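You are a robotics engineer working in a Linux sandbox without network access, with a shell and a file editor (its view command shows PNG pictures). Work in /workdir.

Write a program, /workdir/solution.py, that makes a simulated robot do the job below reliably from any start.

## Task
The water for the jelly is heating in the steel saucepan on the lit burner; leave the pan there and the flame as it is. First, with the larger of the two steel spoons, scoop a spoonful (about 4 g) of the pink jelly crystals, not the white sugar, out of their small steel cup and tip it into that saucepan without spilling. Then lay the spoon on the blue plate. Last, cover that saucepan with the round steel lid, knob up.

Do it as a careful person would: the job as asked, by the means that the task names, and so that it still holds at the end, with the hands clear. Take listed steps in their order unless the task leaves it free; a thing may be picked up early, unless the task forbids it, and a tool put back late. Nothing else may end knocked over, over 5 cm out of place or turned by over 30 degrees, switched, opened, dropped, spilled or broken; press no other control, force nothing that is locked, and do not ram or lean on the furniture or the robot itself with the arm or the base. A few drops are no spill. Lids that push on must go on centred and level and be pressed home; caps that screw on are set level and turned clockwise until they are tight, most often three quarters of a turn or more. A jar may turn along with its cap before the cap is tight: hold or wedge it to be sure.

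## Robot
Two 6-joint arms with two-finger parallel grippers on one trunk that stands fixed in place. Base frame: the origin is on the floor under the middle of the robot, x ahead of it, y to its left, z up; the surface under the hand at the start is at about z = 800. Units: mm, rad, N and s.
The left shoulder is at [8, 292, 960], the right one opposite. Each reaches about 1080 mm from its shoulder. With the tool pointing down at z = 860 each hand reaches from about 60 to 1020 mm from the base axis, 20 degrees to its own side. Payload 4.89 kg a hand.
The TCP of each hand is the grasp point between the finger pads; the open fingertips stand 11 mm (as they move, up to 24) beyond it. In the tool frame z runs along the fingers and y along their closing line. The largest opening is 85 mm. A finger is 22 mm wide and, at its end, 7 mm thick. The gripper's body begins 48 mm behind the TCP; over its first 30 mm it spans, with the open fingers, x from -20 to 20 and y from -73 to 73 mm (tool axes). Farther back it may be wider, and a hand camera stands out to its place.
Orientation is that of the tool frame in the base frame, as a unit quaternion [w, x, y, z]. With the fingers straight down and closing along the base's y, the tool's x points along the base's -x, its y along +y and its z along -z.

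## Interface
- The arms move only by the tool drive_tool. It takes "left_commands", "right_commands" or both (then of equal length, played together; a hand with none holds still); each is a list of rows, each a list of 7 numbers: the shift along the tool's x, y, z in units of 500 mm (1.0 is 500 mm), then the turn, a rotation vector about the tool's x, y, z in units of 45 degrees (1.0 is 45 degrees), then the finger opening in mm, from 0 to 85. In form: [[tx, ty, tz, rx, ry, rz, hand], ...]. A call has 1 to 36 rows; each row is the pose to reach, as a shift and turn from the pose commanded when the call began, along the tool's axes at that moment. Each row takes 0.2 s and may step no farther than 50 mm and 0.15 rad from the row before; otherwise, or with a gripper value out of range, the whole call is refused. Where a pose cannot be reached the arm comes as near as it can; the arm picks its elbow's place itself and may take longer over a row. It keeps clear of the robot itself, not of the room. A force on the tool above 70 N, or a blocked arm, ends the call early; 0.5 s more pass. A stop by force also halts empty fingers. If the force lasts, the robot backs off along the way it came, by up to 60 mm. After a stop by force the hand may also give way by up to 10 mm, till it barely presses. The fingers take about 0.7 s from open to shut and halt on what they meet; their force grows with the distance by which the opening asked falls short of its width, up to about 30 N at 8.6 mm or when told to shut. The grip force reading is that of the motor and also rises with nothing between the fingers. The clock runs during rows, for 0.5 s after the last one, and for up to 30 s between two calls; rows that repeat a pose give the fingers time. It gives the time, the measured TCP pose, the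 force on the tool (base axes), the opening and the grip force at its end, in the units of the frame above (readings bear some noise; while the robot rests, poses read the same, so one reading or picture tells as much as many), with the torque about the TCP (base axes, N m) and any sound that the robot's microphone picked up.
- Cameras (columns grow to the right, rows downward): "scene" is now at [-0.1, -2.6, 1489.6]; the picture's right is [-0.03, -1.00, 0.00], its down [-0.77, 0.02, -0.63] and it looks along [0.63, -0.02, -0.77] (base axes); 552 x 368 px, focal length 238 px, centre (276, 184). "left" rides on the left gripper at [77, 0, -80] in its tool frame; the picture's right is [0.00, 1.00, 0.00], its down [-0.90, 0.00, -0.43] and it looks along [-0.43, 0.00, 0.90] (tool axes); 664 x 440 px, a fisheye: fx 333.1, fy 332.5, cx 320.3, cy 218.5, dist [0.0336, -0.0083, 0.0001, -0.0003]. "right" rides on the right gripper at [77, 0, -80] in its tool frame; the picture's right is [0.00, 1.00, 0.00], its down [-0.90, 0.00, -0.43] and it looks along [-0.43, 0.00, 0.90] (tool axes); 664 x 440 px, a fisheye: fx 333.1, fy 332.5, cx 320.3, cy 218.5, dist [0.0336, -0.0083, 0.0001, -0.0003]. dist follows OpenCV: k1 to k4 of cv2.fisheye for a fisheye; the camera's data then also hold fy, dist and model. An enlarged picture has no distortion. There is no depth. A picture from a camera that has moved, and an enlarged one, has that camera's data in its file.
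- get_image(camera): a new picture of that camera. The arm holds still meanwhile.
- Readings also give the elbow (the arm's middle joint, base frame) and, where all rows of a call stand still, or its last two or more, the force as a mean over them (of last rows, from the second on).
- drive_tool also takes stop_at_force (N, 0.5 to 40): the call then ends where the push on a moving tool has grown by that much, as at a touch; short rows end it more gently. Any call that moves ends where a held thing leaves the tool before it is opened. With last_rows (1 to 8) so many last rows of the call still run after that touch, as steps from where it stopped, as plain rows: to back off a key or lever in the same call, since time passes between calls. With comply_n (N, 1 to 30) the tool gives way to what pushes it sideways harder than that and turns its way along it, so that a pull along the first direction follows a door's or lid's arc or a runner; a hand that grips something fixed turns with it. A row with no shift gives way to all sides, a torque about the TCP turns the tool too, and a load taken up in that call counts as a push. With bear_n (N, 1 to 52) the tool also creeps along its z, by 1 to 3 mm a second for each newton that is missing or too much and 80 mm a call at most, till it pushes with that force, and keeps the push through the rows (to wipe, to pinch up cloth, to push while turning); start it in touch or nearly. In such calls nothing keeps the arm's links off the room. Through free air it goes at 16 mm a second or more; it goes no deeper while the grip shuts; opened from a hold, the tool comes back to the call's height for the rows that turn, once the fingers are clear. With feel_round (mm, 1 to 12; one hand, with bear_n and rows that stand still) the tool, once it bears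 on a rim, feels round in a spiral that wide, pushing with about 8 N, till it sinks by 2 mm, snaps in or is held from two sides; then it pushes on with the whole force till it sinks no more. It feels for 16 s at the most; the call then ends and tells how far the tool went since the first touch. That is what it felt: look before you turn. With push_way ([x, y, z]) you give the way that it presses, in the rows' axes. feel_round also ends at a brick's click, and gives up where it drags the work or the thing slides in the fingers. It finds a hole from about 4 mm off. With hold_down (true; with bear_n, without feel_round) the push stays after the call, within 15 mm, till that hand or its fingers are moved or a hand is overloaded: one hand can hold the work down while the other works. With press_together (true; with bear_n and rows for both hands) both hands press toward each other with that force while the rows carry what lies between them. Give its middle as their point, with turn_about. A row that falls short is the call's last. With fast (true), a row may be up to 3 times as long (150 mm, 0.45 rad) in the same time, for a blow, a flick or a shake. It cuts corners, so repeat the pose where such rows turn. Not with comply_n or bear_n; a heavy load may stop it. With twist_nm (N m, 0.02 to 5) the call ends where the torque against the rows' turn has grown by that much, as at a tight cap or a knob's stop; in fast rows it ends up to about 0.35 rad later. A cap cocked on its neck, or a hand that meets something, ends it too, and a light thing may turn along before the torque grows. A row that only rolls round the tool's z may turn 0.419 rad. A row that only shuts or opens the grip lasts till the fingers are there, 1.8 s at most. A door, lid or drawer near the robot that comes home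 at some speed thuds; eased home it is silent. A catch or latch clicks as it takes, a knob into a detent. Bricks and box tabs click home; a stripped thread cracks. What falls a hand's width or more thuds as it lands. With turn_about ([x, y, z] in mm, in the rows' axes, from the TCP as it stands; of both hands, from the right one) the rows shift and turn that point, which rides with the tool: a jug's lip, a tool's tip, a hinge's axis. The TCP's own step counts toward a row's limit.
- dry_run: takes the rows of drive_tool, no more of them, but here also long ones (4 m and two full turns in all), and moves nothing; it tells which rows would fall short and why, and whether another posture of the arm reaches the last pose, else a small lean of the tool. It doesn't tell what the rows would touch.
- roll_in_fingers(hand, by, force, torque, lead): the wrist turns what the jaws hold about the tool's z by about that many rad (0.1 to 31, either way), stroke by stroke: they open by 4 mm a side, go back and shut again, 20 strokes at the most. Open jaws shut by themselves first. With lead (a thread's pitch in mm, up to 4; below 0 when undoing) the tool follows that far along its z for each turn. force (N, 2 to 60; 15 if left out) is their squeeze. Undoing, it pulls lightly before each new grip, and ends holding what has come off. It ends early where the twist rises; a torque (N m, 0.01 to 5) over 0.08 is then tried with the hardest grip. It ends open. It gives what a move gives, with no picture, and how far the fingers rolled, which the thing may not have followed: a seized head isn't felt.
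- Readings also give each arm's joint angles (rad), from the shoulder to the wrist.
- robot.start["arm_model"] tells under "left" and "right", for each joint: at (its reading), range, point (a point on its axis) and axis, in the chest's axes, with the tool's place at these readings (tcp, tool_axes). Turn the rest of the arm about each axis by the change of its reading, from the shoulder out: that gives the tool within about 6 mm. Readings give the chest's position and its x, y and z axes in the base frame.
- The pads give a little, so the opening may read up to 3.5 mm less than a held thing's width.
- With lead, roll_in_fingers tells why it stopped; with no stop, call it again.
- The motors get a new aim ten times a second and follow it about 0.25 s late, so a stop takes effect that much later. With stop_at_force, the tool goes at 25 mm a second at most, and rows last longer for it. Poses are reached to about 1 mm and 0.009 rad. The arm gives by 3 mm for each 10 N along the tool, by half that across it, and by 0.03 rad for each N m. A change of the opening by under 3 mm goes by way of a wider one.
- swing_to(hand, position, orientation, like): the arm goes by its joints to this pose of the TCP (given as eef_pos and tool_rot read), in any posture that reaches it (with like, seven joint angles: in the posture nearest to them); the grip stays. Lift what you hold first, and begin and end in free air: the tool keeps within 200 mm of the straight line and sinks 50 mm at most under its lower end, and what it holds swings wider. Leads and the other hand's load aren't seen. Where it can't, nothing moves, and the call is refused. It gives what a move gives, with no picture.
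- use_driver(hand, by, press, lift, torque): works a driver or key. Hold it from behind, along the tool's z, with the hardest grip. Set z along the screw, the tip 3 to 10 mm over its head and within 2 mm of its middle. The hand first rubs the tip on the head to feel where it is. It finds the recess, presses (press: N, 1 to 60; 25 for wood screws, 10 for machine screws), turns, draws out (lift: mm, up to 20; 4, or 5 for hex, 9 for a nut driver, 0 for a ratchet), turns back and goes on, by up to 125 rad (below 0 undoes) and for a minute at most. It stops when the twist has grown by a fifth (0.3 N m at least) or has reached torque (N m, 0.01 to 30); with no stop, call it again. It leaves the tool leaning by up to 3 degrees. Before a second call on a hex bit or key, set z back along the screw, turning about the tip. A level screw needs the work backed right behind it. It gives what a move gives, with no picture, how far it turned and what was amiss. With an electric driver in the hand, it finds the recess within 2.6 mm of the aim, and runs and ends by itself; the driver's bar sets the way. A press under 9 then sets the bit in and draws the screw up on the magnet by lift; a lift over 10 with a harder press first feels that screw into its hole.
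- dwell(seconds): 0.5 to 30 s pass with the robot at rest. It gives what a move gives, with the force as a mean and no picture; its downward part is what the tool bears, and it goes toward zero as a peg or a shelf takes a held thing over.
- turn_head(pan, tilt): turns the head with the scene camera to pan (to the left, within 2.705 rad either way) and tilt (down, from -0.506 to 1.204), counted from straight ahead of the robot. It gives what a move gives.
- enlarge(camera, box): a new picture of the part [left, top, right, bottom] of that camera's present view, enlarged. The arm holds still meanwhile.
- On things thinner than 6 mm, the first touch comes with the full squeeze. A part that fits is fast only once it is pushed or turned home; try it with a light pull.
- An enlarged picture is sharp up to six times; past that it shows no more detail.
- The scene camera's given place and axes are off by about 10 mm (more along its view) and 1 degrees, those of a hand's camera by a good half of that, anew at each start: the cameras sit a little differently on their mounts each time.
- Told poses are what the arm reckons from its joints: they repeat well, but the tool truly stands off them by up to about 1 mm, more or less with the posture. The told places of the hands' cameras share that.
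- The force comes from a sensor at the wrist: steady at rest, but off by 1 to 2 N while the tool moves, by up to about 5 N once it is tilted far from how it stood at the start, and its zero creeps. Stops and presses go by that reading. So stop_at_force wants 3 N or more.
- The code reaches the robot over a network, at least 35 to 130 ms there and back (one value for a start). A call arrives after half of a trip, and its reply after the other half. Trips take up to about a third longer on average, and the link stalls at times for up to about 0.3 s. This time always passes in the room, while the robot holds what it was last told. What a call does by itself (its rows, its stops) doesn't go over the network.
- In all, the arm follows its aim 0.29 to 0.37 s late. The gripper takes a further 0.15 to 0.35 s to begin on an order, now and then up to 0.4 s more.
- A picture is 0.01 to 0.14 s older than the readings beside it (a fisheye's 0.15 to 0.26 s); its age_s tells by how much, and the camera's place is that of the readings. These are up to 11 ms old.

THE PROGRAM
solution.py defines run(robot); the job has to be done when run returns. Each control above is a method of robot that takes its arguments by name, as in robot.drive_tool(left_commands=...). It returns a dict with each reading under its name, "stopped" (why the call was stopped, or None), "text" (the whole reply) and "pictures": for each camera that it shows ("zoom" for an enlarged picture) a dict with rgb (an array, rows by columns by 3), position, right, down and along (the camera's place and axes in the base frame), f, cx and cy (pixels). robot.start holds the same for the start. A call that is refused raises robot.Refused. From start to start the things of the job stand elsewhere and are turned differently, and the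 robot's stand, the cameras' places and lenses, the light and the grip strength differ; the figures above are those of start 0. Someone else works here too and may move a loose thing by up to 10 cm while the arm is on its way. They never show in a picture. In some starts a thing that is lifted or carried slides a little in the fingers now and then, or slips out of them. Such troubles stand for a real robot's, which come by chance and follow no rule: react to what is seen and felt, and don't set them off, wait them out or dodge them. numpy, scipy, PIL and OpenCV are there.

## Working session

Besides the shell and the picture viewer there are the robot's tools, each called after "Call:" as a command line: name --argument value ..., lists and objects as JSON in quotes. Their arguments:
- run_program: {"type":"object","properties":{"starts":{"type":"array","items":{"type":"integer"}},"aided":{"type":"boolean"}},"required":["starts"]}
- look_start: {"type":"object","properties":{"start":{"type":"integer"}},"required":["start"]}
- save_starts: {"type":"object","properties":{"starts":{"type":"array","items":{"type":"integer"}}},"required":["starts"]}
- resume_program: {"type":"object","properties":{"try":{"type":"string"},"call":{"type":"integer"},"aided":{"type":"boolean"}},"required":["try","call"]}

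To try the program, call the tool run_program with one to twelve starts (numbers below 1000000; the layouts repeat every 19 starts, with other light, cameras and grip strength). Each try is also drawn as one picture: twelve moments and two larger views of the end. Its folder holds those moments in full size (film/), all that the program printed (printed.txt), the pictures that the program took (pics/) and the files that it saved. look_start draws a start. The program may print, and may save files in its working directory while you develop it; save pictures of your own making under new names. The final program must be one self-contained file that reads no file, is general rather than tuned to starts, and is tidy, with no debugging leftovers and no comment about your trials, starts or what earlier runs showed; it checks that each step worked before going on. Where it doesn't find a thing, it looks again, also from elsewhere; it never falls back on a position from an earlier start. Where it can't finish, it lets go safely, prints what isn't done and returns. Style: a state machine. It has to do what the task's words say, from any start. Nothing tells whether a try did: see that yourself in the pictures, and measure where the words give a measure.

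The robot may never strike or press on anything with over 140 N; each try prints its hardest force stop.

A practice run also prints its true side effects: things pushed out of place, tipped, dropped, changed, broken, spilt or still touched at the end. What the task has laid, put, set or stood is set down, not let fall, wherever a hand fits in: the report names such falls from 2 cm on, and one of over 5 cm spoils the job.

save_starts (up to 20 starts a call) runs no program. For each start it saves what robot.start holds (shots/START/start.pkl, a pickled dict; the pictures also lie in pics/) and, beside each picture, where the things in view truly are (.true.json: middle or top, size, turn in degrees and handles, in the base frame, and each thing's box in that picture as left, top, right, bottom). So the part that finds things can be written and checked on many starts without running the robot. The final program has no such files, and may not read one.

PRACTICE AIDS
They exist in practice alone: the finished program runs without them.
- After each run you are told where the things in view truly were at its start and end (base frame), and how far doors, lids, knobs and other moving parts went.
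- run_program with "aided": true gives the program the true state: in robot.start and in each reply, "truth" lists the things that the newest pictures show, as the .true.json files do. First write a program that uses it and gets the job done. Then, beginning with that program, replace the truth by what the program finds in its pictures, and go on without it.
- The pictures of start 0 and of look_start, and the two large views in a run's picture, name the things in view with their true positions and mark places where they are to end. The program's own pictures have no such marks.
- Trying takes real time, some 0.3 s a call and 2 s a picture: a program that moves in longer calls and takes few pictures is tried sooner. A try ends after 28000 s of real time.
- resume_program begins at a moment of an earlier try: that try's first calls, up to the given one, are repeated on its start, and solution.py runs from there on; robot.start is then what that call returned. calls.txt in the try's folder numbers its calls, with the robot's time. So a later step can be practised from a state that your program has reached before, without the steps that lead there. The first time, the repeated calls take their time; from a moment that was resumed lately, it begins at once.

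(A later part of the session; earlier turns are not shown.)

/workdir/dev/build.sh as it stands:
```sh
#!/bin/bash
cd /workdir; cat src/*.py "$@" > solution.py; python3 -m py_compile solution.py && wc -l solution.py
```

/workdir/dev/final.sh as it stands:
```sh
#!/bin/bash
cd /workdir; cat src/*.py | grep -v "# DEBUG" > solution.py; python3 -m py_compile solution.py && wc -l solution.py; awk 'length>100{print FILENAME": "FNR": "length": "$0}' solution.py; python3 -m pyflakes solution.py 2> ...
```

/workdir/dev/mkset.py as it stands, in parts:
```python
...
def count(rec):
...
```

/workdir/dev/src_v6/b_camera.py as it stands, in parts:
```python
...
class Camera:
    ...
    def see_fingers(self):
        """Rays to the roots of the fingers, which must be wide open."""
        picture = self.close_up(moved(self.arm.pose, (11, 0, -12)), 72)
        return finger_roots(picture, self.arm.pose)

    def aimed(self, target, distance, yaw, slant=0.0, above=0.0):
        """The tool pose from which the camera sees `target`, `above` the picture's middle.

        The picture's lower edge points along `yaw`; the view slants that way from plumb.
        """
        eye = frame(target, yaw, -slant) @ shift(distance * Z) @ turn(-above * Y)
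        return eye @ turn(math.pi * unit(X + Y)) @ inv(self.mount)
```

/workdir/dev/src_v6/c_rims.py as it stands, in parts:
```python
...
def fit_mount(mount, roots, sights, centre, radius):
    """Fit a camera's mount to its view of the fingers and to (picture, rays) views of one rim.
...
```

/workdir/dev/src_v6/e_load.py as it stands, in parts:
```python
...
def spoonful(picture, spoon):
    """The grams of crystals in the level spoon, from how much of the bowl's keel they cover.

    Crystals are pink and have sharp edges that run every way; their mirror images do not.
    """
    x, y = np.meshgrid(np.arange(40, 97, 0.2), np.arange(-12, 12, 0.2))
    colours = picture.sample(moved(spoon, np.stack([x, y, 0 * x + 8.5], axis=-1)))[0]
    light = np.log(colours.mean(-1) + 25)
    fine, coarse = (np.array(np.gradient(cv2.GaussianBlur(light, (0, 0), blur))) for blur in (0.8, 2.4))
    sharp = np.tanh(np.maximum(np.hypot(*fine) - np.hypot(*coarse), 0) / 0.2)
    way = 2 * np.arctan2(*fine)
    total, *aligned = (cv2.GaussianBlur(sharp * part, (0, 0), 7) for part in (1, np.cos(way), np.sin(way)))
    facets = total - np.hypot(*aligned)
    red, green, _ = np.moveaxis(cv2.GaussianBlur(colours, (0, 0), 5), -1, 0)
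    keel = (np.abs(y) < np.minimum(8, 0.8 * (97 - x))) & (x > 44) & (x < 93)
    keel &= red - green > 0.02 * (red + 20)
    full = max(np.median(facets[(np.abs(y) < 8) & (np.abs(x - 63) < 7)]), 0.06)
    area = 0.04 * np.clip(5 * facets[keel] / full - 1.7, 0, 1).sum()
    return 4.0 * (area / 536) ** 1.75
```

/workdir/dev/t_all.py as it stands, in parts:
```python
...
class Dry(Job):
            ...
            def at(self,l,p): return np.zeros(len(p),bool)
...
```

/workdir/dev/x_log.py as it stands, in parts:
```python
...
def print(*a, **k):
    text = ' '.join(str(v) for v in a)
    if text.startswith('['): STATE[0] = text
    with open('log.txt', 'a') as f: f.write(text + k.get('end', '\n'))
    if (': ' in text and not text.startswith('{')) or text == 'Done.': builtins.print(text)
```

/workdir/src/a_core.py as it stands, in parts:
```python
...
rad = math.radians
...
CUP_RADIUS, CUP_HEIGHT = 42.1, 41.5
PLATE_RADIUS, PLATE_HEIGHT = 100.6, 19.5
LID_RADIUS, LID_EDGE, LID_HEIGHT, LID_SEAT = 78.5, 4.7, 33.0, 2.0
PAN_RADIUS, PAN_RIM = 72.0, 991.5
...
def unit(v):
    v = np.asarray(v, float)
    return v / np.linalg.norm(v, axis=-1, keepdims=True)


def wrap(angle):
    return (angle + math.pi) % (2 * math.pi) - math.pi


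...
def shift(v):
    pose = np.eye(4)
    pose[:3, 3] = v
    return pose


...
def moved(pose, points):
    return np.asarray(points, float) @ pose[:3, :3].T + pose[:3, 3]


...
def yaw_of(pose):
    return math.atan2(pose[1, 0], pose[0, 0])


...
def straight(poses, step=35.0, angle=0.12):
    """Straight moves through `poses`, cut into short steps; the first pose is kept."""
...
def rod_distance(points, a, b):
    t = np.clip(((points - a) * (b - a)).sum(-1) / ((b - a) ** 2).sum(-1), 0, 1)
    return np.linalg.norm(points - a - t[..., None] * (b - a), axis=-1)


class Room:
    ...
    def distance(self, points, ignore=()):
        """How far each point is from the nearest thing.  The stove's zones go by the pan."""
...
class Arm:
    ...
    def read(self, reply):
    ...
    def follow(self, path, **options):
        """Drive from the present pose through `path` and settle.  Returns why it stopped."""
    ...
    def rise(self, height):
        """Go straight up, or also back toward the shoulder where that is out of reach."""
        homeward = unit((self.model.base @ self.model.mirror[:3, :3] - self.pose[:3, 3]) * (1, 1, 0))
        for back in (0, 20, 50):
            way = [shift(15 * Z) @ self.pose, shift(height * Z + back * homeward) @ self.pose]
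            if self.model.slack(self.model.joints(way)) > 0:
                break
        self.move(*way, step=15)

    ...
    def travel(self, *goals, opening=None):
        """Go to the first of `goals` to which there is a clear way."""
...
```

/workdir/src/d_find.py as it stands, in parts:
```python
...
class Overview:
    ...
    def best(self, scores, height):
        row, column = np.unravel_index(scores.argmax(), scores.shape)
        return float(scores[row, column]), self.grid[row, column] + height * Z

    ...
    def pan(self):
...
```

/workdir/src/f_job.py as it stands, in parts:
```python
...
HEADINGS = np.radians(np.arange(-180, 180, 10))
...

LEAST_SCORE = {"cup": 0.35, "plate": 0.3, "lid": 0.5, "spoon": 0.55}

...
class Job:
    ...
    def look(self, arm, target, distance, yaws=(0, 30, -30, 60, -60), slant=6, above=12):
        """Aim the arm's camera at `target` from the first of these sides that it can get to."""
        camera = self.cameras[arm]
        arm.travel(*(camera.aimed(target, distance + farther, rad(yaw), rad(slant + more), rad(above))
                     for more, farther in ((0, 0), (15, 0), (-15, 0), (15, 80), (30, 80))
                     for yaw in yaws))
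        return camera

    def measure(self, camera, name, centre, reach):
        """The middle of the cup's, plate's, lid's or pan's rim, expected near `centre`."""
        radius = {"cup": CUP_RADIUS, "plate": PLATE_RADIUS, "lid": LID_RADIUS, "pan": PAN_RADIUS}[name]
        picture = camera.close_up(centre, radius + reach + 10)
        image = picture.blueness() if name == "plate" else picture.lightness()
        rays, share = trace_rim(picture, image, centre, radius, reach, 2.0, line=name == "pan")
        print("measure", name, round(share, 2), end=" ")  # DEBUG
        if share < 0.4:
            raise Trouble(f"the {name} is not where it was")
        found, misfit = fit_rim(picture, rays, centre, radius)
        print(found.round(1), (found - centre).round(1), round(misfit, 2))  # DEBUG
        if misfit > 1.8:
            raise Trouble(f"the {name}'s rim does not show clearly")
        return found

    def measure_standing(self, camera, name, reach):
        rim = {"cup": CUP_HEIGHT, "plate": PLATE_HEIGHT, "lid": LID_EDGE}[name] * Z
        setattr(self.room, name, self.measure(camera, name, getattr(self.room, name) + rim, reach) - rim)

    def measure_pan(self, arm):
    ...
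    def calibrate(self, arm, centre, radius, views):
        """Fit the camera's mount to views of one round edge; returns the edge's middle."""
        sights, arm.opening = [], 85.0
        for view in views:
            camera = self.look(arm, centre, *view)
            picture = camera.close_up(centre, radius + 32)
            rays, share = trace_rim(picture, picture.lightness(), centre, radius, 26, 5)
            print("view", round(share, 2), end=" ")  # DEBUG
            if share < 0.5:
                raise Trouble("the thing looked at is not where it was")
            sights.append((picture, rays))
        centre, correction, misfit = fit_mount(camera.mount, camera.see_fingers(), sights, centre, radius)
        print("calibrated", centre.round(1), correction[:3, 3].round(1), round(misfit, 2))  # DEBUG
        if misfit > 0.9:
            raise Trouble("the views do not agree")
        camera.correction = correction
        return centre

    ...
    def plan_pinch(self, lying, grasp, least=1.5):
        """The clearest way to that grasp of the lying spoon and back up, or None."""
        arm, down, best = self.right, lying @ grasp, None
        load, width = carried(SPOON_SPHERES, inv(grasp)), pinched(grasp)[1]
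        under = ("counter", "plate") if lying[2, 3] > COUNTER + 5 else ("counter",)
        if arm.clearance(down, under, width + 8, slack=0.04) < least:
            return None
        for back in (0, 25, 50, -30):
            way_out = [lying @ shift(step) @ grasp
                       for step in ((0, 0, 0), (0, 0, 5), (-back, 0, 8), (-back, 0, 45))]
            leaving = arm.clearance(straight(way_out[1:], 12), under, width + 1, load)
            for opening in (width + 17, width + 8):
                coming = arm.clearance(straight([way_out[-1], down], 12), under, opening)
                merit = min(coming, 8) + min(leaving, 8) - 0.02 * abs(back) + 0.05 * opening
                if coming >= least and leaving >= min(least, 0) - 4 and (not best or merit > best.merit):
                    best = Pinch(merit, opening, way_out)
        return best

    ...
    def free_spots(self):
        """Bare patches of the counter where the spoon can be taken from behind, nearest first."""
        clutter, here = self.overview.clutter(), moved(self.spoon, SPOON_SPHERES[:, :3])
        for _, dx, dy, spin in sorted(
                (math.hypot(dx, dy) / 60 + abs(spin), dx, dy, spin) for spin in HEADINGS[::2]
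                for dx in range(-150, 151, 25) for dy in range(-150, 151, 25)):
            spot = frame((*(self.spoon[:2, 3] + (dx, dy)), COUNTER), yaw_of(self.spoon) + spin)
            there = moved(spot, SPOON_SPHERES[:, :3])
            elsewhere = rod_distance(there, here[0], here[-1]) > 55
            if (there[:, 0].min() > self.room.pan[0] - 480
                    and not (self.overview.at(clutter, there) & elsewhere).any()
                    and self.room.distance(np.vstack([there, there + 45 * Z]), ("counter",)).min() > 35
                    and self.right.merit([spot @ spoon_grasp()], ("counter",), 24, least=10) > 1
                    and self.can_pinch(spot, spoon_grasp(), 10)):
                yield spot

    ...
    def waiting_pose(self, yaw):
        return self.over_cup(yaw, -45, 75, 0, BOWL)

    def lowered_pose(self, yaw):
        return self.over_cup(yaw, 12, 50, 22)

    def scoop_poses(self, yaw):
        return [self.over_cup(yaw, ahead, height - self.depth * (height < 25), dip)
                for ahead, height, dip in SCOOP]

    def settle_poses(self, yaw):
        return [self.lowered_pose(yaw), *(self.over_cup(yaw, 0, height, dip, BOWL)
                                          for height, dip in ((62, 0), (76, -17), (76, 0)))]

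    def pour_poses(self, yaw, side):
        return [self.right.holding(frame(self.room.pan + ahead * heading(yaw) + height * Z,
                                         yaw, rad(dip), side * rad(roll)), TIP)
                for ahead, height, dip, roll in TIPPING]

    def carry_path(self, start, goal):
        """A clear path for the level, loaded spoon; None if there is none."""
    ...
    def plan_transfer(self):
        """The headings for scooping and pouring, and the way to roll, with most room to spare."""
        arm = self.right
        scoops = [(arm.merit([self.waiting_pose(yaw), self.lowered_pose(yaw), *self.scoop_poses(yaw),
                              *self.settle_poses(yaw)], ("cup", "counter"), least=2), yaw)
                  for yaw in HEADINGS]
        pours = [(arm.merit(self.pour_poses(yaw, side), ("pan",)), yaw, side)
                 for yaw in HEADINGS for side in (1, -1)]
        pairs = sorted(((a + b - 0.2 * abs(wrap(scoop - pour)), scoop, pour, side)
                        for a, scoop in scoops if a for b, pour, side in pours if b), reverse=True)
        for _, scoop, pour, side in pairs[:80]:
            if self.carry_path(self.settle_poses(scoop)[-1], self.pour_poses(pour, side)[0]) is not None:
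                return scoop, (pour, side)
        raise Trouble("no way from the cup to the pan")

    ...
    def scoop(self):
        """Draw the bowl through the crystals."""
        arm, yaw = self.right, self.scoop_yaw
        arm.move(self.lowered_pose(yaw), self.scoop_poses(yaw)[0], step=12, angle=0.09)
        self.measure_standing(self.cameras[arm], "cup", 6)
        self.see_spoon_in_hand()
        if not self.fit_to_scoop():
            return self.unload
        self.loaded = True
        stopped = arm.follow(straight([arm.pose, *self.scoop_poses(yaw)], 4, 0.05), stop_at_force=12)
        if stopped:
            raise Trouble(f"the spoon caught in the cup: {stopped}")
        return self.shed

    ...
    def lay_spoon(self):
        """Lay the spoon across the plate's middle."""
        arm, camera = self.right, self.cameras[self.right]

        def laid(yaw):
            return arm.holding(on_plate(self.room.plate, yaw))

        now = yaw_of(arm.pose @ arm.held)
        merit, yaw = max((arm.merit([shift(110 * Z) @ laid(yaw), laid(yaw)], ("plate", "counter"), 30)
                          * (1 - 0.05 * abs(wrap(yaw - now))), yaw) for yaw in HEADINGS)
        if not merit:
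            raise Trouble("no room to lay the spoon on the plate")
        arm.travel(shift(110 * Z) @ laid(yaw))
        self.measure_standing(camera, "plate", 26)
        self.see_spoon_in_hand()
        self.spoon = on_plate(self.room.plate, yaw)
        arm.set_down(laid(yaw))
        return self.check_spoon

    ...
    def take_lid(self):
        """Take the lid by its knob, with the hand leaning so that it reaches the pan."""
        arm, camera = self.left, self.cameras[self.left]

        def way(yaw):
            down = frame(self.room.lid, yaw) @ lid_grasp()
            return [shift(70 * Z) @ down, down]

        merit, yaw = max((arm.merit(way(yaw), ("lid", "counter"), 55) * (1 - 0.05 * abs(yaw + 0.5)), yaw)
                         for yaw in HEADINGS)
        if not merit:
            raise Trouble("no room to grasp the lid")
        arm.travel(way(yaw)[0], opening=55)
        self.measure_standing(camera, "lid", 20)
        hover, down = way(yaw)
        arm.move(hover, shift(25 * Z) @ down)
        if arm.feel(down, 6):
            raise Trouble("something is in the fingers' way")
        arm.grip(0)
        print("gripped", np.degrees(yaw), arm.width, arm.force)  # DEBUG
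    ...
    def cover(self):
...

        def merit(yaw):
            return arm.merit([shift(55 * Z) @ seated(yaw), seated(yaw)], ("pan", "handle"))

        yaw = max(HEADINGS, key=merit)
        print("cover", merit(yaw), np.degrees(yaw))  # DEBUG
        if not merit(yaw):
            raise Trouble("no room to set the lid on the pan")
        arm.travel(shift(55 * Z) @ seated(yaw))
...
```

```bash
cd /workdir && cp -r src dev/src_v7pre && python3 - <<'EOF'
import re
def sub(f, a, b):
    s=open(f).read()
    assert s.count(a)==1, (f,a,s.count(a))
    open(f,'w').write(s.replace(a,b))
sub('src/a_core.py','''        homeward = unit((self.model.base @ self.model.mirror[:3, :3] - self.pose[:3, 3]) * (1, 1, 0))
''','''        shoulder = moved(self.model.mirror, self.model.base)
        homeward = unit((shoulder - self.pose[:3, 3]) * (1, 1, 0))
''')
sub('src/e_load.py','''    fine, coarse = (np.array(np.gradient(cv2.GaussianBlur(light, (0, 0), blur))) for blur in (0.8, 2.4))
''','''    fine, coarse = (np.gradient(cv2.GaussianBlur(light, (0, 0), blur)) for blur in (0.8, 2.4))
''')
sub('src/e_load.py','''    total, *aligned = (cv2.GaussianBlur(sharp * part, (0, 0), 7) for part in (1, np.cos(way), np.sin(way)))
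''','''    total, *aligned = (cv2.GaussianBlur(sharp * part, (0, 0), 7)
                       for part in (1, np.cos(way), np.sin(way)))
''')
f='src/f_job.py'
sub(f,'''        arm.travel(*(camera.aimed(target, distance + farther, rad(yaw), rad(slant + more), rad(above))
                     for more, farther in ((0, 0), (15, 0), (-15, 0), (15, 80), (30, 80))
''','''        arm.travel(*(camera.aimed(target, distance + back, rad(yaw), rad(slant + more), rad(above))
                     for more, back in ((0, 0), (15, 0), (-15, 0), (15, 80), (30, 80))
''')
sub(f,'''        radius = {"cup": CUP_RADIUS, "plate": PLATE_RADIUS, "lid": LID_RADIUS, "pan": PAN_RADIUS}[name]
''','''        radius = RIM_RADIUS[name]
''')
sub(f,'''        rim = {"cup": CUP_HEIGHT, "plate": PLATE_HEIGHT, "lid": LID_EDGE}[name] * Z
        setattr(self.room, name, self.measure(camera, name, getattr(self.room, name) + rim, reach) - rim)
''','''        rim = RIM_HEIGHT[name] * Z
        found = self.measure(camera, name, getattr(self.room, name) + rim, reach)
        setattr(self.room, name, found - rim)
''')
sub(f,'''LEAST_SCORE = {''','''RIM_RADIUS = {"cup": CUP_RADIUS, "plate": PLATE_RADIUS, "lid": LID_RADIUS, "pan": PAN_RADIUS}
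RIM_HEIGHT = {"cup": CUP_HEIGHT, "plate": PLATE_HEIGHT, "lid": LID_EDGE}
LEAST_SCORE = {''')
sub(f,'''        centre, correction, misfit = fit_mount(camera.mount, camera.see_fingers(), sights, centre, radius)
''','''        roots = camera.see_fingers()
        centre, correction, misfit = fit_mount(camera.mount, roots, sights, centre, radius)
''')
sub(f,'''                if coming >= least and leaving >= min(least, 0) - 4 and (not best or merit > best.merit):
''','''                clear = coming >= least and leaving >= min(least, 0) - 4
                if clear and (best is None or merit > best.merit):
''')
sub(f,'''            elsewhere = rod_distance(there, here[0], here[-1]) > 55
''','''            elsewhere = rod_distance(there, here[0], here[-1]) > 55
            room = self.room.distance(np.vstack([there, there + 45 * Z]), ("counter",)).min()
''')
sub(f,'''            if (there[:, 0].min() > self.room.pan[0] - 480
                    and not (self.overview.at(clutter, there) & elsewhere).any()
                    and self.room.distance(np.vstack([there, there + 45 * Z]), ("counter",)).min() > 35
''','''            if (room > 35 and there[:, 0].min() > self.room.pan[0] - 480
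                    and not (self.overview.at(clutter, there) & elsewhere).any()
''')
sub(f,'''        scoops = [(arm.merit([self.waiting_pose(yaw), self.lowered_pose(yaw), *self.scoop_poses(yaw),
                              *self.settle_poses(yaw)], ("cup", "counter"), least=2), yaw)
                  for yaw in HEADINGS]
''','''        scoops = [(arm.merit([self.waiting_pose(yaw), self.lowered_pose(yaw),
                              *self.scoop_poses(yaw), *self.settle_poses(yaw)],
                             ("cup", "counter"), least=2), yaw) for yaw in HEADINGS]
''')
sub(f,'''            if self.carry_path(self.settle_poses(scoop)[-1], self.pour_poses(pour, side)[0]) is not None:
''','''            path = self.carry_path(self.settle_poses(scoop)[-1], self.pour_poses(pour, side)[0])
            if path is not None:
''')
sub(f,'''        stopped = arm.follow(straight([arm.pose, *self.scoop_poses(yaw)], 4, 0.05), stop_at_force=12)
''','''        path = straight([arm.pose, *self.scoop_poses(yaw)], 4, 0.05)
        stopped = arm.follow(path, stop_at_force=12)
''')
sub(f,'''        now = yaw_of(arm.pose @ arm.held)
        merit, yaw = max((arm.merit([shift(110 * Z) @ laid(yaw), laid(yaw)], ("plate", "counter"), 30)
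                          * (1 - 0.05 * abs(wrap(yaw - now))), yaw) for yaw in HEADINGS)
        if not merit:
''','''        def merit(yaw):
            room = arm.merit([shift(110 * Z) @ laid(yaw), laid(yaw)], ("plate", "counter"), 30)
            return room * (1 - 0.05 * abs(wrap(yaw - yaw_of(arm.pose @ arm.held))))

        yaw = max(HEADINGS, key=merit)
        if not merit(yaw):
''')
sub(f,'''        merit, yaw = max((arm.merit(way(yaw), ("lid", "counter"), 55) * (1 - 0.05 * abs(yaw + 0.5)), yaw)
                         for yaw in HEADINGS)
        if not merit:
''','''        def merit(yaw):
            return arm.merit(way(yaw), ("lid", "counter"), 55) * (1 - 0.05 * abs(yaw + 0.5))

        yaw = max(HEADINGS, key=merit)
        if not merit(yaw):
''')
EOF
dev/final.sh; cat dev/t_all.py | head -120; which pyflakes pylint flake8; python3 -m pyflakes --version
```

```text
1542 solution.py
from t_mc import *
import builtins
LOG=[]
S.print=lambda *a,**k: LOG.append(' '.join(map(str,a)))
S.keep=lambda *a,**k: None
class R(Exception): pass
class Dry(Job):
    def __init__(s,rb,T,rng):
        Job.__init__(s,rb); s.T,s.rng=T,rng; s.minclear=99; s.rows=0; s.full=False
        for arm in (s.right,s.left):
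            def setpose(p,arm=arm):
                arm.pose=p; q=arm.model.joints(p)
                if not np.isnan(q).any(): s.room.arms[arm.side]=arm.body(q,hand_spheres(arm.width))[0]
            def follow(path,opening=None,arm=arm,setpose=setpose,**k):
                if opening is not None: arm.opening=opening
                if arm.model.slack(arm.model.joints(path))<-0.06: setpose(path[0]); return "the arm fell short"
                if arm.held is None: arm.width=arm.opening
                setpose(path[-1]); s.rows+=len(path)
            def feel(pose,force,step=4.,arm=arm,follow=follow):
                if arm.held is not None or arm.opening==0:
                    follow(straight([arm.pose,shift((10 if arm.opening==0 and arm.held is not None else 4)*Z)@pose])); return True
                follow(straight([arm.pose,pose])); return False
            def grip(o,arm=arm):
                arm.opening=o; arm.width=o if o else (31 if arm is s.left else max(2*np.interp(moved(inv(s.spoon)@arm.pose,24*Z)[0]-9,*SPOON_SHAPE.T[:2]),5))
            arm.follow,arm.feel,arm.grip=follow,feel,grip
            arm.read=lambda r: None
        class O:
            def clutter(self): return None
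            def at(self,l,p): return np.zeros(len(p),bool)
        s.overview=O()
    def survey(s):
        if s.room.cup is None:
            for a,x,y in ((s.right,480,-160),(s.left,480,330)): a.travel(plumb(x,y,1260))
            s.room.cup,s.room.plate,s.room.lid,s.spoon=s.T['cup'],s.T['plate'],s.T['lid'],s.T['spoon']
        return s.find_pan if s.room.pan is None else s.resume
    def find_pan(s):
        s.park(s.left); s.look(s.right,np.array([860.,0,950]),500,(15,0),40,10); s.room.pan=s.T['pan']; return s.resume
    def calibrate(s,arm,centre,radius,views):
        arm.opening=85
        for v in views: s.look(arm,centre,*v)
        return centre
    def measure(s,camera,name,centre,reach): return centre
    def see_lying_spoon(s,*a): pass
    def wobble(s,arm,pivot,sd):
        r=s.rng.normal(0,1,3)*np.radians(sd); arm.hold(arm.held@shift(pivot)@turn(r)@shift(-pivot),SPOON_SPHERES if arm is s.right else LID_SPHERES)
    def see_spoon_in_hand(s): s.wobble(s.right,PINCH,(2,2,.3)); return True
    def see_lid_in_hand(s): s.wobble(s.left,KNOB,(3,3,0))
    def shed(s): s.full=True; return Job.shed(s)
    def see_spoonful(s):
        s.see_spoon_in_hand(); s.n=getattr(s,'n',0)+1
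        if np.linalg.norm((s.right.pose[:3,3]-s.room.pan)[:2])<130 and s.right.pose[2,3]>1000:
            g=4. if s.full else 0.; s.full=False; return g
        return 4.
    def check_lid(s):
        s.room.lid=s.room.pan-2*Z; s.look(s.left,s.room.pan,300,(-22,-10,-35),25); s.todo.remove(COVER); return s.resume
def layout(rng):
    while True:
        pan=np.array([rng.uniform(810,920),rng.uniform(-55,55),991.5]); g=lambda a,b,c,d: np.array([pan[0]+rng.uniform(a,b),pan[1]+rng.uniform(c,d),800.])
        T=dict(pan=pan,cup=g(-460,-245,30,260),plate=g(-430,-280,-340,-120),lid=g(-440,-295,230,550),spoon=frame(g(-440,-240,-130,60),rng.uniform(-3.14,3.14)))
        r=Room(); r.pan,r.cup,r.plate,r.lid=pan,T['cup'],T['plate'],T['lid']; pts=carried(SPOON_SPHERES,T['spoon'])
        if (r.distance(pts[:,:3],('counter',))-pts[:,3]).min()>15 and np.linalg.norm(T['cup']-T['lid'])>150 and np.linalg.norm(T['cup']-T['plate'])>170: return T
if __name__=='__main__':
    ok=n=0; t0=time.time()
    for seed in range(int(sys.argv[1]),int(sys.argv[2])):
        if time.time()-t0>520: break
        rng=np.random.default_rng(seed); T=layout(rng); rb=Rb(); rb.start=pickle.load(open(f'/workdir/shots/{seed%19}/start.pkl','rb')); rb.Refused=R; rb.dwell=lambda **k: None
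        LOG.clear(); j=Dry(rb,T,rng); j.work(); n+=1; ok+=not j.todo
        tr=[l for l in LOG if ': ' in l and not l.startswith('Not')]
        if tr or j.todo: builtins.print(seed,'OK' if not j.todo else 'FAIL',{k:(v[:2,3] if k=='spoon' else v[:2]).round().astype(int).tolist() for k,v in T.items()},round(np.degrees(yaw_of(T['spoon']))),list(Counter(tr).items()),flush=True)
    builtins.print(ok,n)which: no pyflakes in (/usr/local/sbin:/usr/local/bin:/usr/sbin:/usr/bin:/sbin:/bin)
which: no pylint in (/usr/local/sbin:/usr/local/bin:/usr/sbin:/usr/bin:/sbin:/bin)
which: no flake8 in (/usr/local/sbin:/usr/local/bin:/usr/sbin:/usr/bin:/sbin:/bin)
python3.13: No module named pyflakes
```

```bash
cd /workdir && cat > dev/lint.py <<'EOF'
import ast,sys,builtins,symtable
src=open('/workdir/solution.py').read(); t=ast.parse(src)
loads=[n.id for n in ast.walk(t) if isinstance(n,ast.Name) and isinstance(n.ctx,ast.Load)]
attrs_l=[n.attr for n in ast.walk(t) if isinstance(n,ast.Attribute) and isinstance(n.ctx,ast.Load)]
attrs_s=[n.attr for n in ast.walk(t) if isinstance(n,ast.Attribute) and isinstance(n.ctx,ast.Store)]
for a in set(attrs_s):
    if a not in attrs_l: print('attr never read',a)
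for n in ast.walk(t):
    if isinstance(n,(ast.FunctionDef,ast.ClassDef)):
        if n.name not in loads and n.name not in attrs_l and not n.name.startswith('__'): print('def unused',n.name)
    if isinstance(n,ast.FunctionDef):
        l={m.id for m in ast.walk(n) if isinstance(m,ast.Name) and isinstance(m.ctx,ast.Load)}
        s={m.id for m in ast.walk(n) if isinstance(m,ast.Name) and isinstance(m.ctx,ast.Store)}|{a.arg for a in n.args.args}
        for x in s-l-{'_','self'}: print('unused local',n.name,x)
for n in t.body:
    if isinstance(n,ast.Assign):
        for m in ast.walk(n):
            if isinstance(m,ast.Name) and isinstance(m.ctx,ast.Store) and m.id not in loads: print('global unused',m.id)
    if isinstance(n,(ast.Import,ast.ImportFrom)):
        for a in n.names:
            if (a.asname or a.name) not in loads: print('import unused',a.name)
top=symtable.symtable(src,'s','exec'); g={s.get_name() for s in top.get_symbols() if s.is_assigned() or s.is_imported() or s.is_namespace()}
def walk(tb):
    for s in tb.get_symbols():
        if s.is_global() and s.is_referenced() and s.get_name() not in g and not hasattr(builtins,s.get_name()): print('undefined',tb.get_name(),s.get_name())
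    for c in tb.get_children(): walk(c)
walk(top)
print('lint done')
EOF
python3 dev/lint.py; grep -n "print\|open(" solution.py; cd dev && timeout 560 python3 t_all.py 0 30
```

```text
lint done
945:                print(f"{state.__name__}: {trouble}")
950:        print("Not done: " + "; ".join(self.todo) if self.todo else "Done.")
30 30
```

```bash
cd /workdir && cp -r src dev/src_v7 && dev/build.sh dev/x_log.py && cat dev/x_log.py && cat dev/dg.sh && cat dev/v_pour.py
```

```text
1585 solution.py


import builtins, pickle
KEPT = []
def keep(tag, picture, arm, pose=None):
    KEPT.append(dict(picture.data, tag=tag, corr=inv(picture.told) @ picture.pose, tool=arm.pose, spoon=pose, state=STATE[0]))
    pickle.dump(KEPT, open('kept.pkl', 'wb'))
STATE = ['']
def print(*a, **k):
    text = ' '.join(str(v) for v in a)
    if text.startswith('['): STATE[0] = text
    with open('log.txt', 'a') as f: f.write(text + k.get('end', '\n'))
    if (': ' in text and not text.startswith('{')) or text == 'Done.': builtins.print(text)
#!/bin/bash
# digest of logs: dg.sh RUN [width]
for d in /workdir/runs/$1*; do echo "== $(basename $d)"; grep -o -E "\[(relay_spoon|shed|put_lid_back|give_up)\]|(lid )?in hand \[.*|[a-z_]+: (right|left|the|no|some|crys|what).*|gripped.*|spoon \[.*|spoonful.*|seated.*|lid down.*|touched.*" $d/log.txt | tr -s ' ' | sed 's/\[ /[/g; s/ \]/]/g; s/\. / /g; s/\.\]/]/g; s/lid in hand/LH/; s/in hand/H/; s/right arm: //; s/^gripped \([-0-9]*\)[.0-9]* \([A-Za-z]* \)\?\([0-9.]*\).*/G(\1 \2\3)/; s/^spoon \[ *\([0-9]*\)[.0-9]* *\([-0-9]*\)[.0-9]* .*\] \([-0-9]*\).*/S(\1,\2,\3)/; s/spoonful/=/; s/what was held has slipped out/SLIP/; s/^H \[\([-0-9]*\)[^]]*\] \(\[[^]]*\]\) [0-9.]* /H\1\2/' | grep -E "${3:-.}" | uniq | paste -sd'|' | cut -c1-${2:-1500}; done
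import sys,glob,pickle,numpy as np,cv2
from PIL import Image
rows=[]
for d in sorted(glob.glob(f'/workdir/runs/{sys.argv[1]}*')):
    K=[k for k in pickle.load(open(d+'/kept.pkl','rb'))]
    B=[k for k in K if k['tag']=='bowl'][-3:-1]
    ims=[cv2.resize(np.asarray(k['rgb']),(280,280),interpolation=cv2.INTER_AREA) for k in B]
    im=np.hstack(ims).copy(); cv2.putText(im,d.split('start')[-1],(4,18),0,0.6,(255,255,0),2); rows.append(im)
while len(rows)%3: rows.append(0*rows[0])
Image.fromarray(np.vstack([np.hstack(rows[i:i+3]) for i in range(0,len(rows),3)])).save('/tmp/pour.png')
```

Call:
run_program --starts '[109,110,111,112,113,114,115,116,117,118,119,120]'

```text
start 109: the program ran to its end; ended at 195 s after 91 calls; force stops 0; side effects: none; picture: runs/027_start109/film.png
truly, at the start (base frame, mm): steel spoon middle [578.0, 25.0, 809.0], turned 84.0 degrees; steel cup of jelly crystals middle [465.0, 105.0, 821.0], turned -70.0 degrees; steel saucepan middle [797.0, 6.0, 970.0], turned 175.0 degrees; side plate middle [454.0, -306.0, 810.0], turned 87.0 degrees; saucepan lid middle [532.0, 373.0, 816.0], turned -110.0 degrees
truly, at the end (base frame, mm): steel spoon middle [454.0, -307.0, 822.0], turned 141.0 degrees; steel cup of jelly crystals middle [465.0, 105.0, 821.0], turned -70.0 degrees; steel saucepan middle [797.0, 6.0, 970.0], turned 175.0 degrees; side plate middle [454.0, -306.0, 810.0], turned 87.0 degrees; saucepan lid middle [864.0, 3.0, 1006.0], turned -70.0 degrees
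truly, parts that move: left burner knob turns from 0 (shut) to 140 (open) degrees: 90 at the start, 90 to 90 on the way, 90 at the end; right burner knob turns from 0 (shut) to 140 (open) degrees: 0 at the start, 0 to 0 on the way, 0 at the end; right crockery cupboard door turns from 0 (shut) to 108 (open) degrees: 0 at the start, 0 to 0 on the way, 0 at the end; store cupboard door turns from 0 (shut) to 108 (open) degrees: 0 at the start, 0 to 0 on the way, 0 at the end
Done.

start 110: the program ran to its end; ended at 303 s after 132 calls; force stops 0; side effects: none; picture: runs/027_start110/film.png
truly, at the start (base frame, mm): steel spoon middle [553.0, -149.0, 809.0], turned 7.0 degrees; steel cup of jelly crystals middle [469.0, 93.0, 821.0], turned -2.0 degrees; steel saucepan middle [797.0, -44.0, 970.0], turned 175.0 degrees; side plate middle [540.0, -375.0, 810.0], turned 81.0 degrees; saucepan lid middle [541.0, 345.0, 816.0], turned 164.0 degrees; right burner knob middle [679.0, -402.0, 856.0], turned to 0.0 degrees (shut 0.0, open 140.0); left burner knob middle [679.0, -47.0, 856.0], turned to 90.0 degrees (shut 0.0, open 140.0)
truly, at the end (base frame, mm): steel spoon middle [542.0, -375.0, 822.0], turned 101.0 degrees; steel cup of jelly crystals middle [469.0, 93.0, 821.0], turned -2.0 degrees; steel saucepan middle [797.0, -44.0, 970.0], turned 175.0 degrees; side plate middle [540.0, -375.0, 810.0], turned 81.0 degrees; saucepan lid middle [865.0, -48.0, 1006.0], turned -157.0 degrees
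truly, parts that move: right burner knob turns from 0 (shut) to 140 (open) degrees: 0 at the start, 0 to 0 on the way, 0 at the end; left burner knob turns from 0 (shut) to 140 (open) degrees: 90 at the start, 90 to 90 on the way, 90 at the end; right crockery cupboard door turns from 0 (shut) to 108 (open) degrees: 0 at the start, 0 to 0 on the way, 0 at the end
take_spoon: the spoon is not where it was
Done.

start 111: the program ran to its end; ended at 264 s after 123 calls; force stops 0; side effects: none; picture: runs/027_start111/film.png
truly, at the start (base frame, mm): steel spoon middle [472.0, 10.0, 809.0], turned 7.0 degrees; steel cup of jelly crystals middle [442.0, 241.0, 821.0], turned 41.0 degrees; steel saucepan middle [747.0, 56.0, 970.0], turned 175.0 degrees; side plate middle [480.0, -266.0, 810.0], turned 101.0 degrees; saucepan lid middle [420.0, 443.0, 816.0], turned -25.0 degrees; left burner knob middle [629.0, 53.0, 856.0], turned to 90.0 degrees (shut 0.0, open 140.0); right burner knob middle [629.0, -302.0, 856.0], turned to 0.0 degrees (shut 0.0, open 140.0)
truly, at the end (base frame, mm): steel spoon middle [478.0, -268.0, 822.0], turned 120.0 degrees; steel cup of jelly crystals middle [442.0, 241.0, 821.0], turned 41.0 degrees; steel saucepan middle [747.0, 56.0, 970.0], turned 175.0 degrees; side plate middle [480.0, -266.0, 810.0], turned 101.0 degrees; saucepan lid middle [815.0, 51.0, 1006.0], turned 41.0 degrees
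truly, parts that move: left burner knob turns from 0 (shut) to 140 (open) degrees: 90 at the start, 90 to 90 on the way, 90 at the end; right burner knob turns from 0 (shut) to 140 (open) degrees: 0 at the start, 0 to 0 on the way, 0 at the end; right crockery cupboard door turns from 0 (shut) to 108 (open) degrees: 0 at the start, 0 to 0 on the way, 0 at the end; store cupboard door turns from 0 (shut) to 108 (open) degrees: 0 at the start, 0 to 0 on the way, 0 at the end
take_lid: what was held has slipped out
Done.

start 112: the program ran to its end; ended at 490 s after 198 calls; force stops 0; side effects: none; picture: runs/027_start112/film.png
truly, at the start (base frame, mm): steel spoon middle [548.0, -20.0, 809.0], turned 18.0 degrees; steel cup of jelly crystals middle [502.0, 171.0, 821.0], turned -47.0 degrees; steel saucepan middle [797.0, 56.0, 970.0], turned 175.0 degrees; side plate middle [472.0, -230.0, 810.0], turned -75.0 degrees; saucepan lid middle [542.0, 570.0, 816.0], turned 5.0 degrees
truly, at the end (base frame, mm): steel spoon middle [566.0, 92.0, 810.0], turned -145.0 degrees; steel cup of jelly crystals middle [502.0, 171.0, 821.0], turned -47.0 degrees; steel saucepan middle [797.0, 56.0, 970.0], turned 175.0 degrees; side plate middle [472.0, -230.0, 810.0], turned -75.0 degrees; saucepan lid middle [542.0, 570.0, 816.0], turned 5.0 degrees
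truly, parts that move: left burner knob turns from 0 (shut) to 140 (open) degrees: 90 at the start, 90 to 90 on the way, 90 at the end; right burner knob turns from 0 (shut) to 140 (open) degrees: 0 at the start, 0 to 0 on the way, 0 at the end; right crockery cupboard door turns from 0 (shut) to 108 (open) degrees: 0 at the start, 0 to 0 on the way, 0 at the end
take_spoon: the spoon is not where it was
go_to_cup: what was held has slipped out
take_spoon: the spoon is not where it was
relay_spoon: what was held has slipped out
take_spoon: the spoon is not where it was
take_spoon: the spoon is not where it was
take_spoon: the spoon is not where it was
take_spoon: the spoon is not where it was
take_spoon: the spoon is not where it was
take_spoon: the spoon is not where it was
Not done: tip the crystals into the pan; lay the spoon on the plate; cover the pan

start 113: the program ran to its end; ended at 251 s after 109 calls; force stops 0; side effects: none; picture: runs/027_start113/film.png
truly, at the start (base frame, mm): steel spoon middle [513.0, -18.0, 809.0], turned -7.0 degrees; steel cup of jelly crystals middle [406.0, 198.0, 821.0], turned 11.0 degrees; steel saucepan middle [797.0, 6.0, 970.0], turned 175.0 degrees; side plate middle [482.0, -248.0, 810.0], turned -152.0 degrees; saucepan lid middle [498.0, 394.0, 816.0], turned 145.0 degrees
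truly, at the end (base frame, mm): steel spoon middle [484.0, -247.0, 822.0], turned 131.0 degrees; steel cup of jelly crystals middle [406.0, 198.0, 821.0], turned 11.0 degrees; steel saucepan middle [797.0, 6.0, 970.0], turned 175.0 degrees; side plate middle [482.0, -248.0, 810.0], turned -152.0 degrees; saucepan lid middle [866.0, 2.0, 1006.0], turned -166.0 degrees
truly, parts that move: left burner knob turns from 0 (shut) to 140 (open) degrees: 90 at the start, 90 to 90 on the way, 90 at the end; right burner knob turns from 0 (shut) to 140 (open) degrees: 0 at the start, 0 to 0 on the way, 0 at the end; right crockery cupboard door turns from 0 (shut) to 108 (open) degrees: 0 at the start, 0 to 0 on the way, 0 at the end
take_spoon: the spoon is not where it was
Done.

start 114: the program ran to its end; ended at 293 s after 132 calls; force stops 0; side effects: none; picture: runs/027_start114/film.png
truly, at the start (base frame, mm): steel spoon middle [485.0, -45.0, 809.0], turned 3.0 degrees; steel cup of jelly crystals middle [496.0, 60.0, 821.0], turned 147.0 degrees; steel saucepan middle [797.0, 6.0, 970.0], turned 175.0 degrees; side plate middle [467.0, -272.0, 810.0], turned -16.0 degrees; saucepan lid middle [493.0, 371.0, 816.0], turned -9.0 degrees; right burner knob middle [679.0, -352.0, 856.0], turned to 0.0 degrees (shut 0.0, open 140.0); left burner knob middle [679.0, 3.0, 856.0], turned to 90.0 degrees (shut 0.0, open 140.0)
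truly, at the end (base frame, mm): steel spoon middle [467.0, -273.0, 822.0], turned 131.0 degrees; steel cup of jelly crystals middle [496.0, 60.0, 821.0], turned 148.0 degrees; steel saucepan middle [797.0, 6.0, 970.0], turned 175.0 degrees; side plate middle [467.0, -272.0, 810.0], turned -16.0 degrees; saucepan lid middle [865.0, 1.0, 1006.0], turned 40.0 degrees
truly, parts that move: right burner knob turns from 0 (shut) to 140 (open) degrees: 0 at the start, 0 to 0 on the way, 0 at the end; left burner knob turns from 0 (shut) to 140 (open) degrees: 90 at the start, 90 to 90 on the way, 90 at the end; right crockery cupboard door turns from 0 (shut) to 108 (open) degrees: 0 at the start, 0 to 0 on the way, 0 at the end
Done.

start 115: the program ran to its end; ended at 336 s after 143 calls; force stops 0; side effects: none; picture: runs/027_start115/film.png
truly, at the start (base frame, mm): steel spoon middle [601.0, -66.0, 809.0], turned 26.0 degrees; steel cup of jelly crystals middle [649.0, 79.0, 821.0], turned 169.0 degrees; steel saucepan middle [847.0, 6.0, 970.0], turned 175.0 degrees; side plate middle [575.0, -282.0, 810.0], turned 145.0 degrees; saucepan lid middle [528.0, 299.0, 816.0], turned -44.0 degrees; right burner knob middle [729.0, -352.0, 856.0], turned to 0.0 degrees (shut 0.0, open 140.0); left burner knob middle [729.0, 3.0, 856.0], turned to 90.0 degrees (shut 0.0, open 140.0)
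truly, at the end (base frame, mm): steel spoon middle [576.0, -281.0, 822.0], turned -61.0 degrees; steel cup of jelly crystals middle [649.0, 79.0, 821.0], turned 169.0 degrees; steel saucepan middle [847.0, 6.0, 970.0], turned 175.0 degrees; side plate middle [575.0, -282.0, 810.0], turned 145.0 degrees; saucepan lid middle [913.0, 4.0, 1008.0], turned 5.0 degrees
truly, parts that move: right burner knob turns from 0 (shut) to 140 (open) degrees: 0 at the start, 0 to 0 on the way, 0 at the end; left burner knob turns from 0 (shut) to 140 (open) degrees: 90 at the start, 90 to 90 on the way, 90 at the end; right crockery cupboard door turns from 0 (shut) to 108 (open) degrees: 0 at the start, 0 to 0 on the way, 0 at the end
take_spoon: what was held has slipped out
Done.

start 116: the program ran to its end; ended at 208 s after 93 calls; force stops 0; side effects: none; picture: runs/027_start116/film.png
truly, at the start (base frame, mm): steel spoon middle [440.0, -112.0, 809.0], turned -11.0 degrees; steel cup of jelly crystals middle [515.0, 89.0, 821.0], turned 121.0 degrees; steel saucepan middle [797.0, 6.0, 970.0], turned 175.0 degrees; side plate middle [535.0, -320.0, 810.0], turned 73.0 degrees; saucepan lid middle [504.0, 361.0, 816.0], turned -59.0 degrees; left burner knob middle [679.0, 3.0, 856.0], turned to 90.0 degrees (shut 0.0, open 140.0); round cake mould middle [745.0, 315.0, 829.0], turned -90.0 degrees
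truly, at the end (base frame, mm): steel spoon middle [533.0, -321.0, 822.0], turned 109.0 degrees; steel cup of jelly crystals middle [515.0, 89.0, 821.0], turned 121.0 degrees; steel saucepan middle [797.0, 6.0, 970.0], turned 175.0 degrees; side plate middle [535.0, -320.0, 810.0], turned 73.0 degrees; saucepan lid middle [865.0, 1.0, 1006.0], turned -9.0 degrees
truly, parts that move: left burner knob turns from 0 (shut) to 140 (open) degrees: 90 at the start, 90 to 90 on the way, 90 at the end; right burner knob turns from 0 (shut) to 140 (open) degrees: 0 at the start, 0 to 0 on the way, 0 at the end; right crockery cupboard door turns from 0 (shut) to 108 (open) degrees: 0 at the start, 0 to 0 on the way, 0 at the end; store cupboard door turns from 0 (shut) to 108 (open) degrees: 0 at the start, 0 to 0 on the way, 0 at the end
Done.

start 117: the program ran to its end; ended at 208 s after 93 calls; force stops 0; side effects: none; picture: runs/027_start117/film.png
truly, at the start (base frame, mm): steel spoon middle [491.0, -31.0, 809.0], turned 15.0 degrees; steel cup of jelly crystals middle [466.0, 97.0, 821.0], turned 178.0 degrees; steel saucepan middle [747.0, 6.0, 970.0], turned 175.0 degrees; side plate middle [424.0, -254.0, 810.0], turned -41.0 degrees; saucepan lid middle [465.0, 424.0, 816.0], turned 54.0 degrees; right burner knob middle [629.0, -352.0, 856.0], turned to 0.0 degrees (shut 0.0, open 140.0)
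truly, at the end (base frame, mm): steel spoon middle [425.0, -254.0, 822.0], turned 141.0 degrees; steel cup of jelly crystals middle [466.0, 97.0, 821.0], turned 178.0 degrees; steel saucepan middle [747.0, 6.0, 970.0], turned 175.0 degrees; side plate middle [424.0, -254.0, 810.0], turned -41.0 degrees; saucepan lid middle [815.0, 3.0, 1006.0], turned 113.0 degrees
truly, parts that move: right burner knob turns from 0 (shut) to 140 (open) degrees: 0 at the start, 0 to 0 on the way, 0 at the end; left burner knob turns from 0 (shut) to 140 (open) degrees: 90 at the start, 90 to 90 on the way, 90 at the end; right crockery cupboard door turns from 0 (shut) to 108 (open) degrees: 0 at the start, 0 to 0 on the way, 0 at the end
Done.

start 118: the program ran to its end; ended at 332 s after 137 calls; force stops 0; side effects: none; picture: runs/027_start118/film.png
truly, at the start (base frame, mm): steel spoon middle [557.0, -11.0, 809.0], turned -32.0 degrees; steel cup of jelly crystals middle [573.0, 217.0, 821.0], turned -103.0 degrees; steel saucepan middle [797.0, 56.0, 970.0], turned 175.0 degrees; side plate middle [499.0, -240.0, 810.0], turned -79.0 degrees; saucepan lid middle [518.0, 388.0, 816.0], turned -108.0 degrees
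truly, at the end (base frame, mm): steel spoon middle [498.0, -240.0, 822.0], turned 119.0 degrees; steel cup of jelly crystals middle [573.0, 217.0, 821.0], turned -103.0 degrees; steel saucepan middle [797.0, 56.0, 970.0], turned 175.0 degrees; side plate middle [499.0, -240.0, 810.0], turned -79.0 degrees; saucepan lid middle [865.0, 52.0, 1006.0], turned 32.0 degrees
truly, parts that move: left burner knob turns from 0 (shut) to 140 (open) degrees: 90 at the start, 90 to 90 on the way, 90 at the end; right burner knob turns from 0 (shut) to 140 (open) degrees: 0 at the start, 0 to 0 on the way, 0 at the end; right crockery cupboard door turns from 0 (shut) to 108 (open) degrees: 0 at the start, 0 to 0 on the way, 0 at the end
take_spoon: the spoon is not where it was
take_spoon: what was held has slipped out
take_lid: what was held has slipped out
Done.

start 119: the program ran to its end; ended at 331 s after 143 calls; force stops 0; side effects: none; picture: runs/027_start119/film.png
truly, at the start (base frame, mm): steel spoon middle [521.0, -64.0, 809.0], turned 14.0 degrees; steel cup of jelly crystals middle [577.0, 79.0, 821.0], turned 167.0 degrees; steel saucepan middle [797.0, 6.0, 970.0], turned 175.0 degrees; side plate middle [539.0, -314.0, 810.0], turned 18.0 degrees; saucepan lid middle [519.0, 325.0, 816.0], turned -11.0 degrees; right burner knob middle [679.0, -352.0, 856.0], turned to 0.0 degrees (shut 0.0, open 140.0)
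truly, at the end (base frame, mm): steel spoon middle [542.0, -313.0, 822.0], turned -81.0 degrees; steel cup of jelly crystals middle [577.0, 79.0, 821.0], turned 167.0 degrees; steel saucepan middle [797.0, 6.0, 970.0], turned 175.0 degrees; side plate middle [539.0, -314.0, 810.0], turned 18.0 degrees; saucepan lid middle [865.0, 2.0, 1006.0], turned 39.0 degrees
truly, parts that move: right burner knob turns from 0 (shut) to 140 (open) degrees: 0 at the start, 0 to 0 on the way, 0 at the end; left burner knob turns from 0 (shut) to 140 (open) degrees: 90 at the start, 90 to 90 on the way, 90 at the end; right crockery cupboard door turns from 0 (shut) to 108 (open) degrees: 0 at the start, 0 to 0 on the way, 0 at the end
take_spoon: the spoon is not where it was
take_spoon: what was held has slipped out
Done.

start 120: the program ran to its end; ended at 223 s after 97 calls; force stops 0; side effects: none; picture: runs/027_start120/film.png
truly, at the start (base frame, mm): steel spoon middle [636.0, 19.0, 809.0], turned -3.0 degrees; steel cup of jelly crystals middle [462.0, 103.0, 821.0], turned -129.0 degrees; steel saucepan middle [847.0, 6.0, 970.0], turned 175.0 degrees; side plate middle [619.0, -133.0, 810.0], turned 94.0 degrees; saucepan lid middle [515.0, 364.0, 816.0], turned 91.0 degrees
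truly, at the end (base frame, mm): steel spoon middle [616.0, -130.0, 822.0], turned 58.0 degrees; steel cup of jelly crystals middle [462.0, 103.0, 821.0], turned -129.0 degrees; steel saucepan middle [847.0, 6.0, 970.0], turned 175.0 degrees; side plate middle [619.0, -133.0, 810.0], turned 94.0 degrees; saucepan lid middle [914.0, 1.0, 1006.0], turned 141.0 degrees
truly, parts that move: left burner knob turns from 0 (shut) to 140 (open) degrees: 90 at the start, 90 to 90 on the way, 90 at the end; right burner knob turns from 0 (shut) to 140 (open) degrees: 0 at the start, 0 to 0 on the way, 0 at the end; right crockery cupboard door turns from 0 (shut) to 108 (open) degrees: 0 at the start, 0 to 0 on the way, 0 at the end
Done.
```

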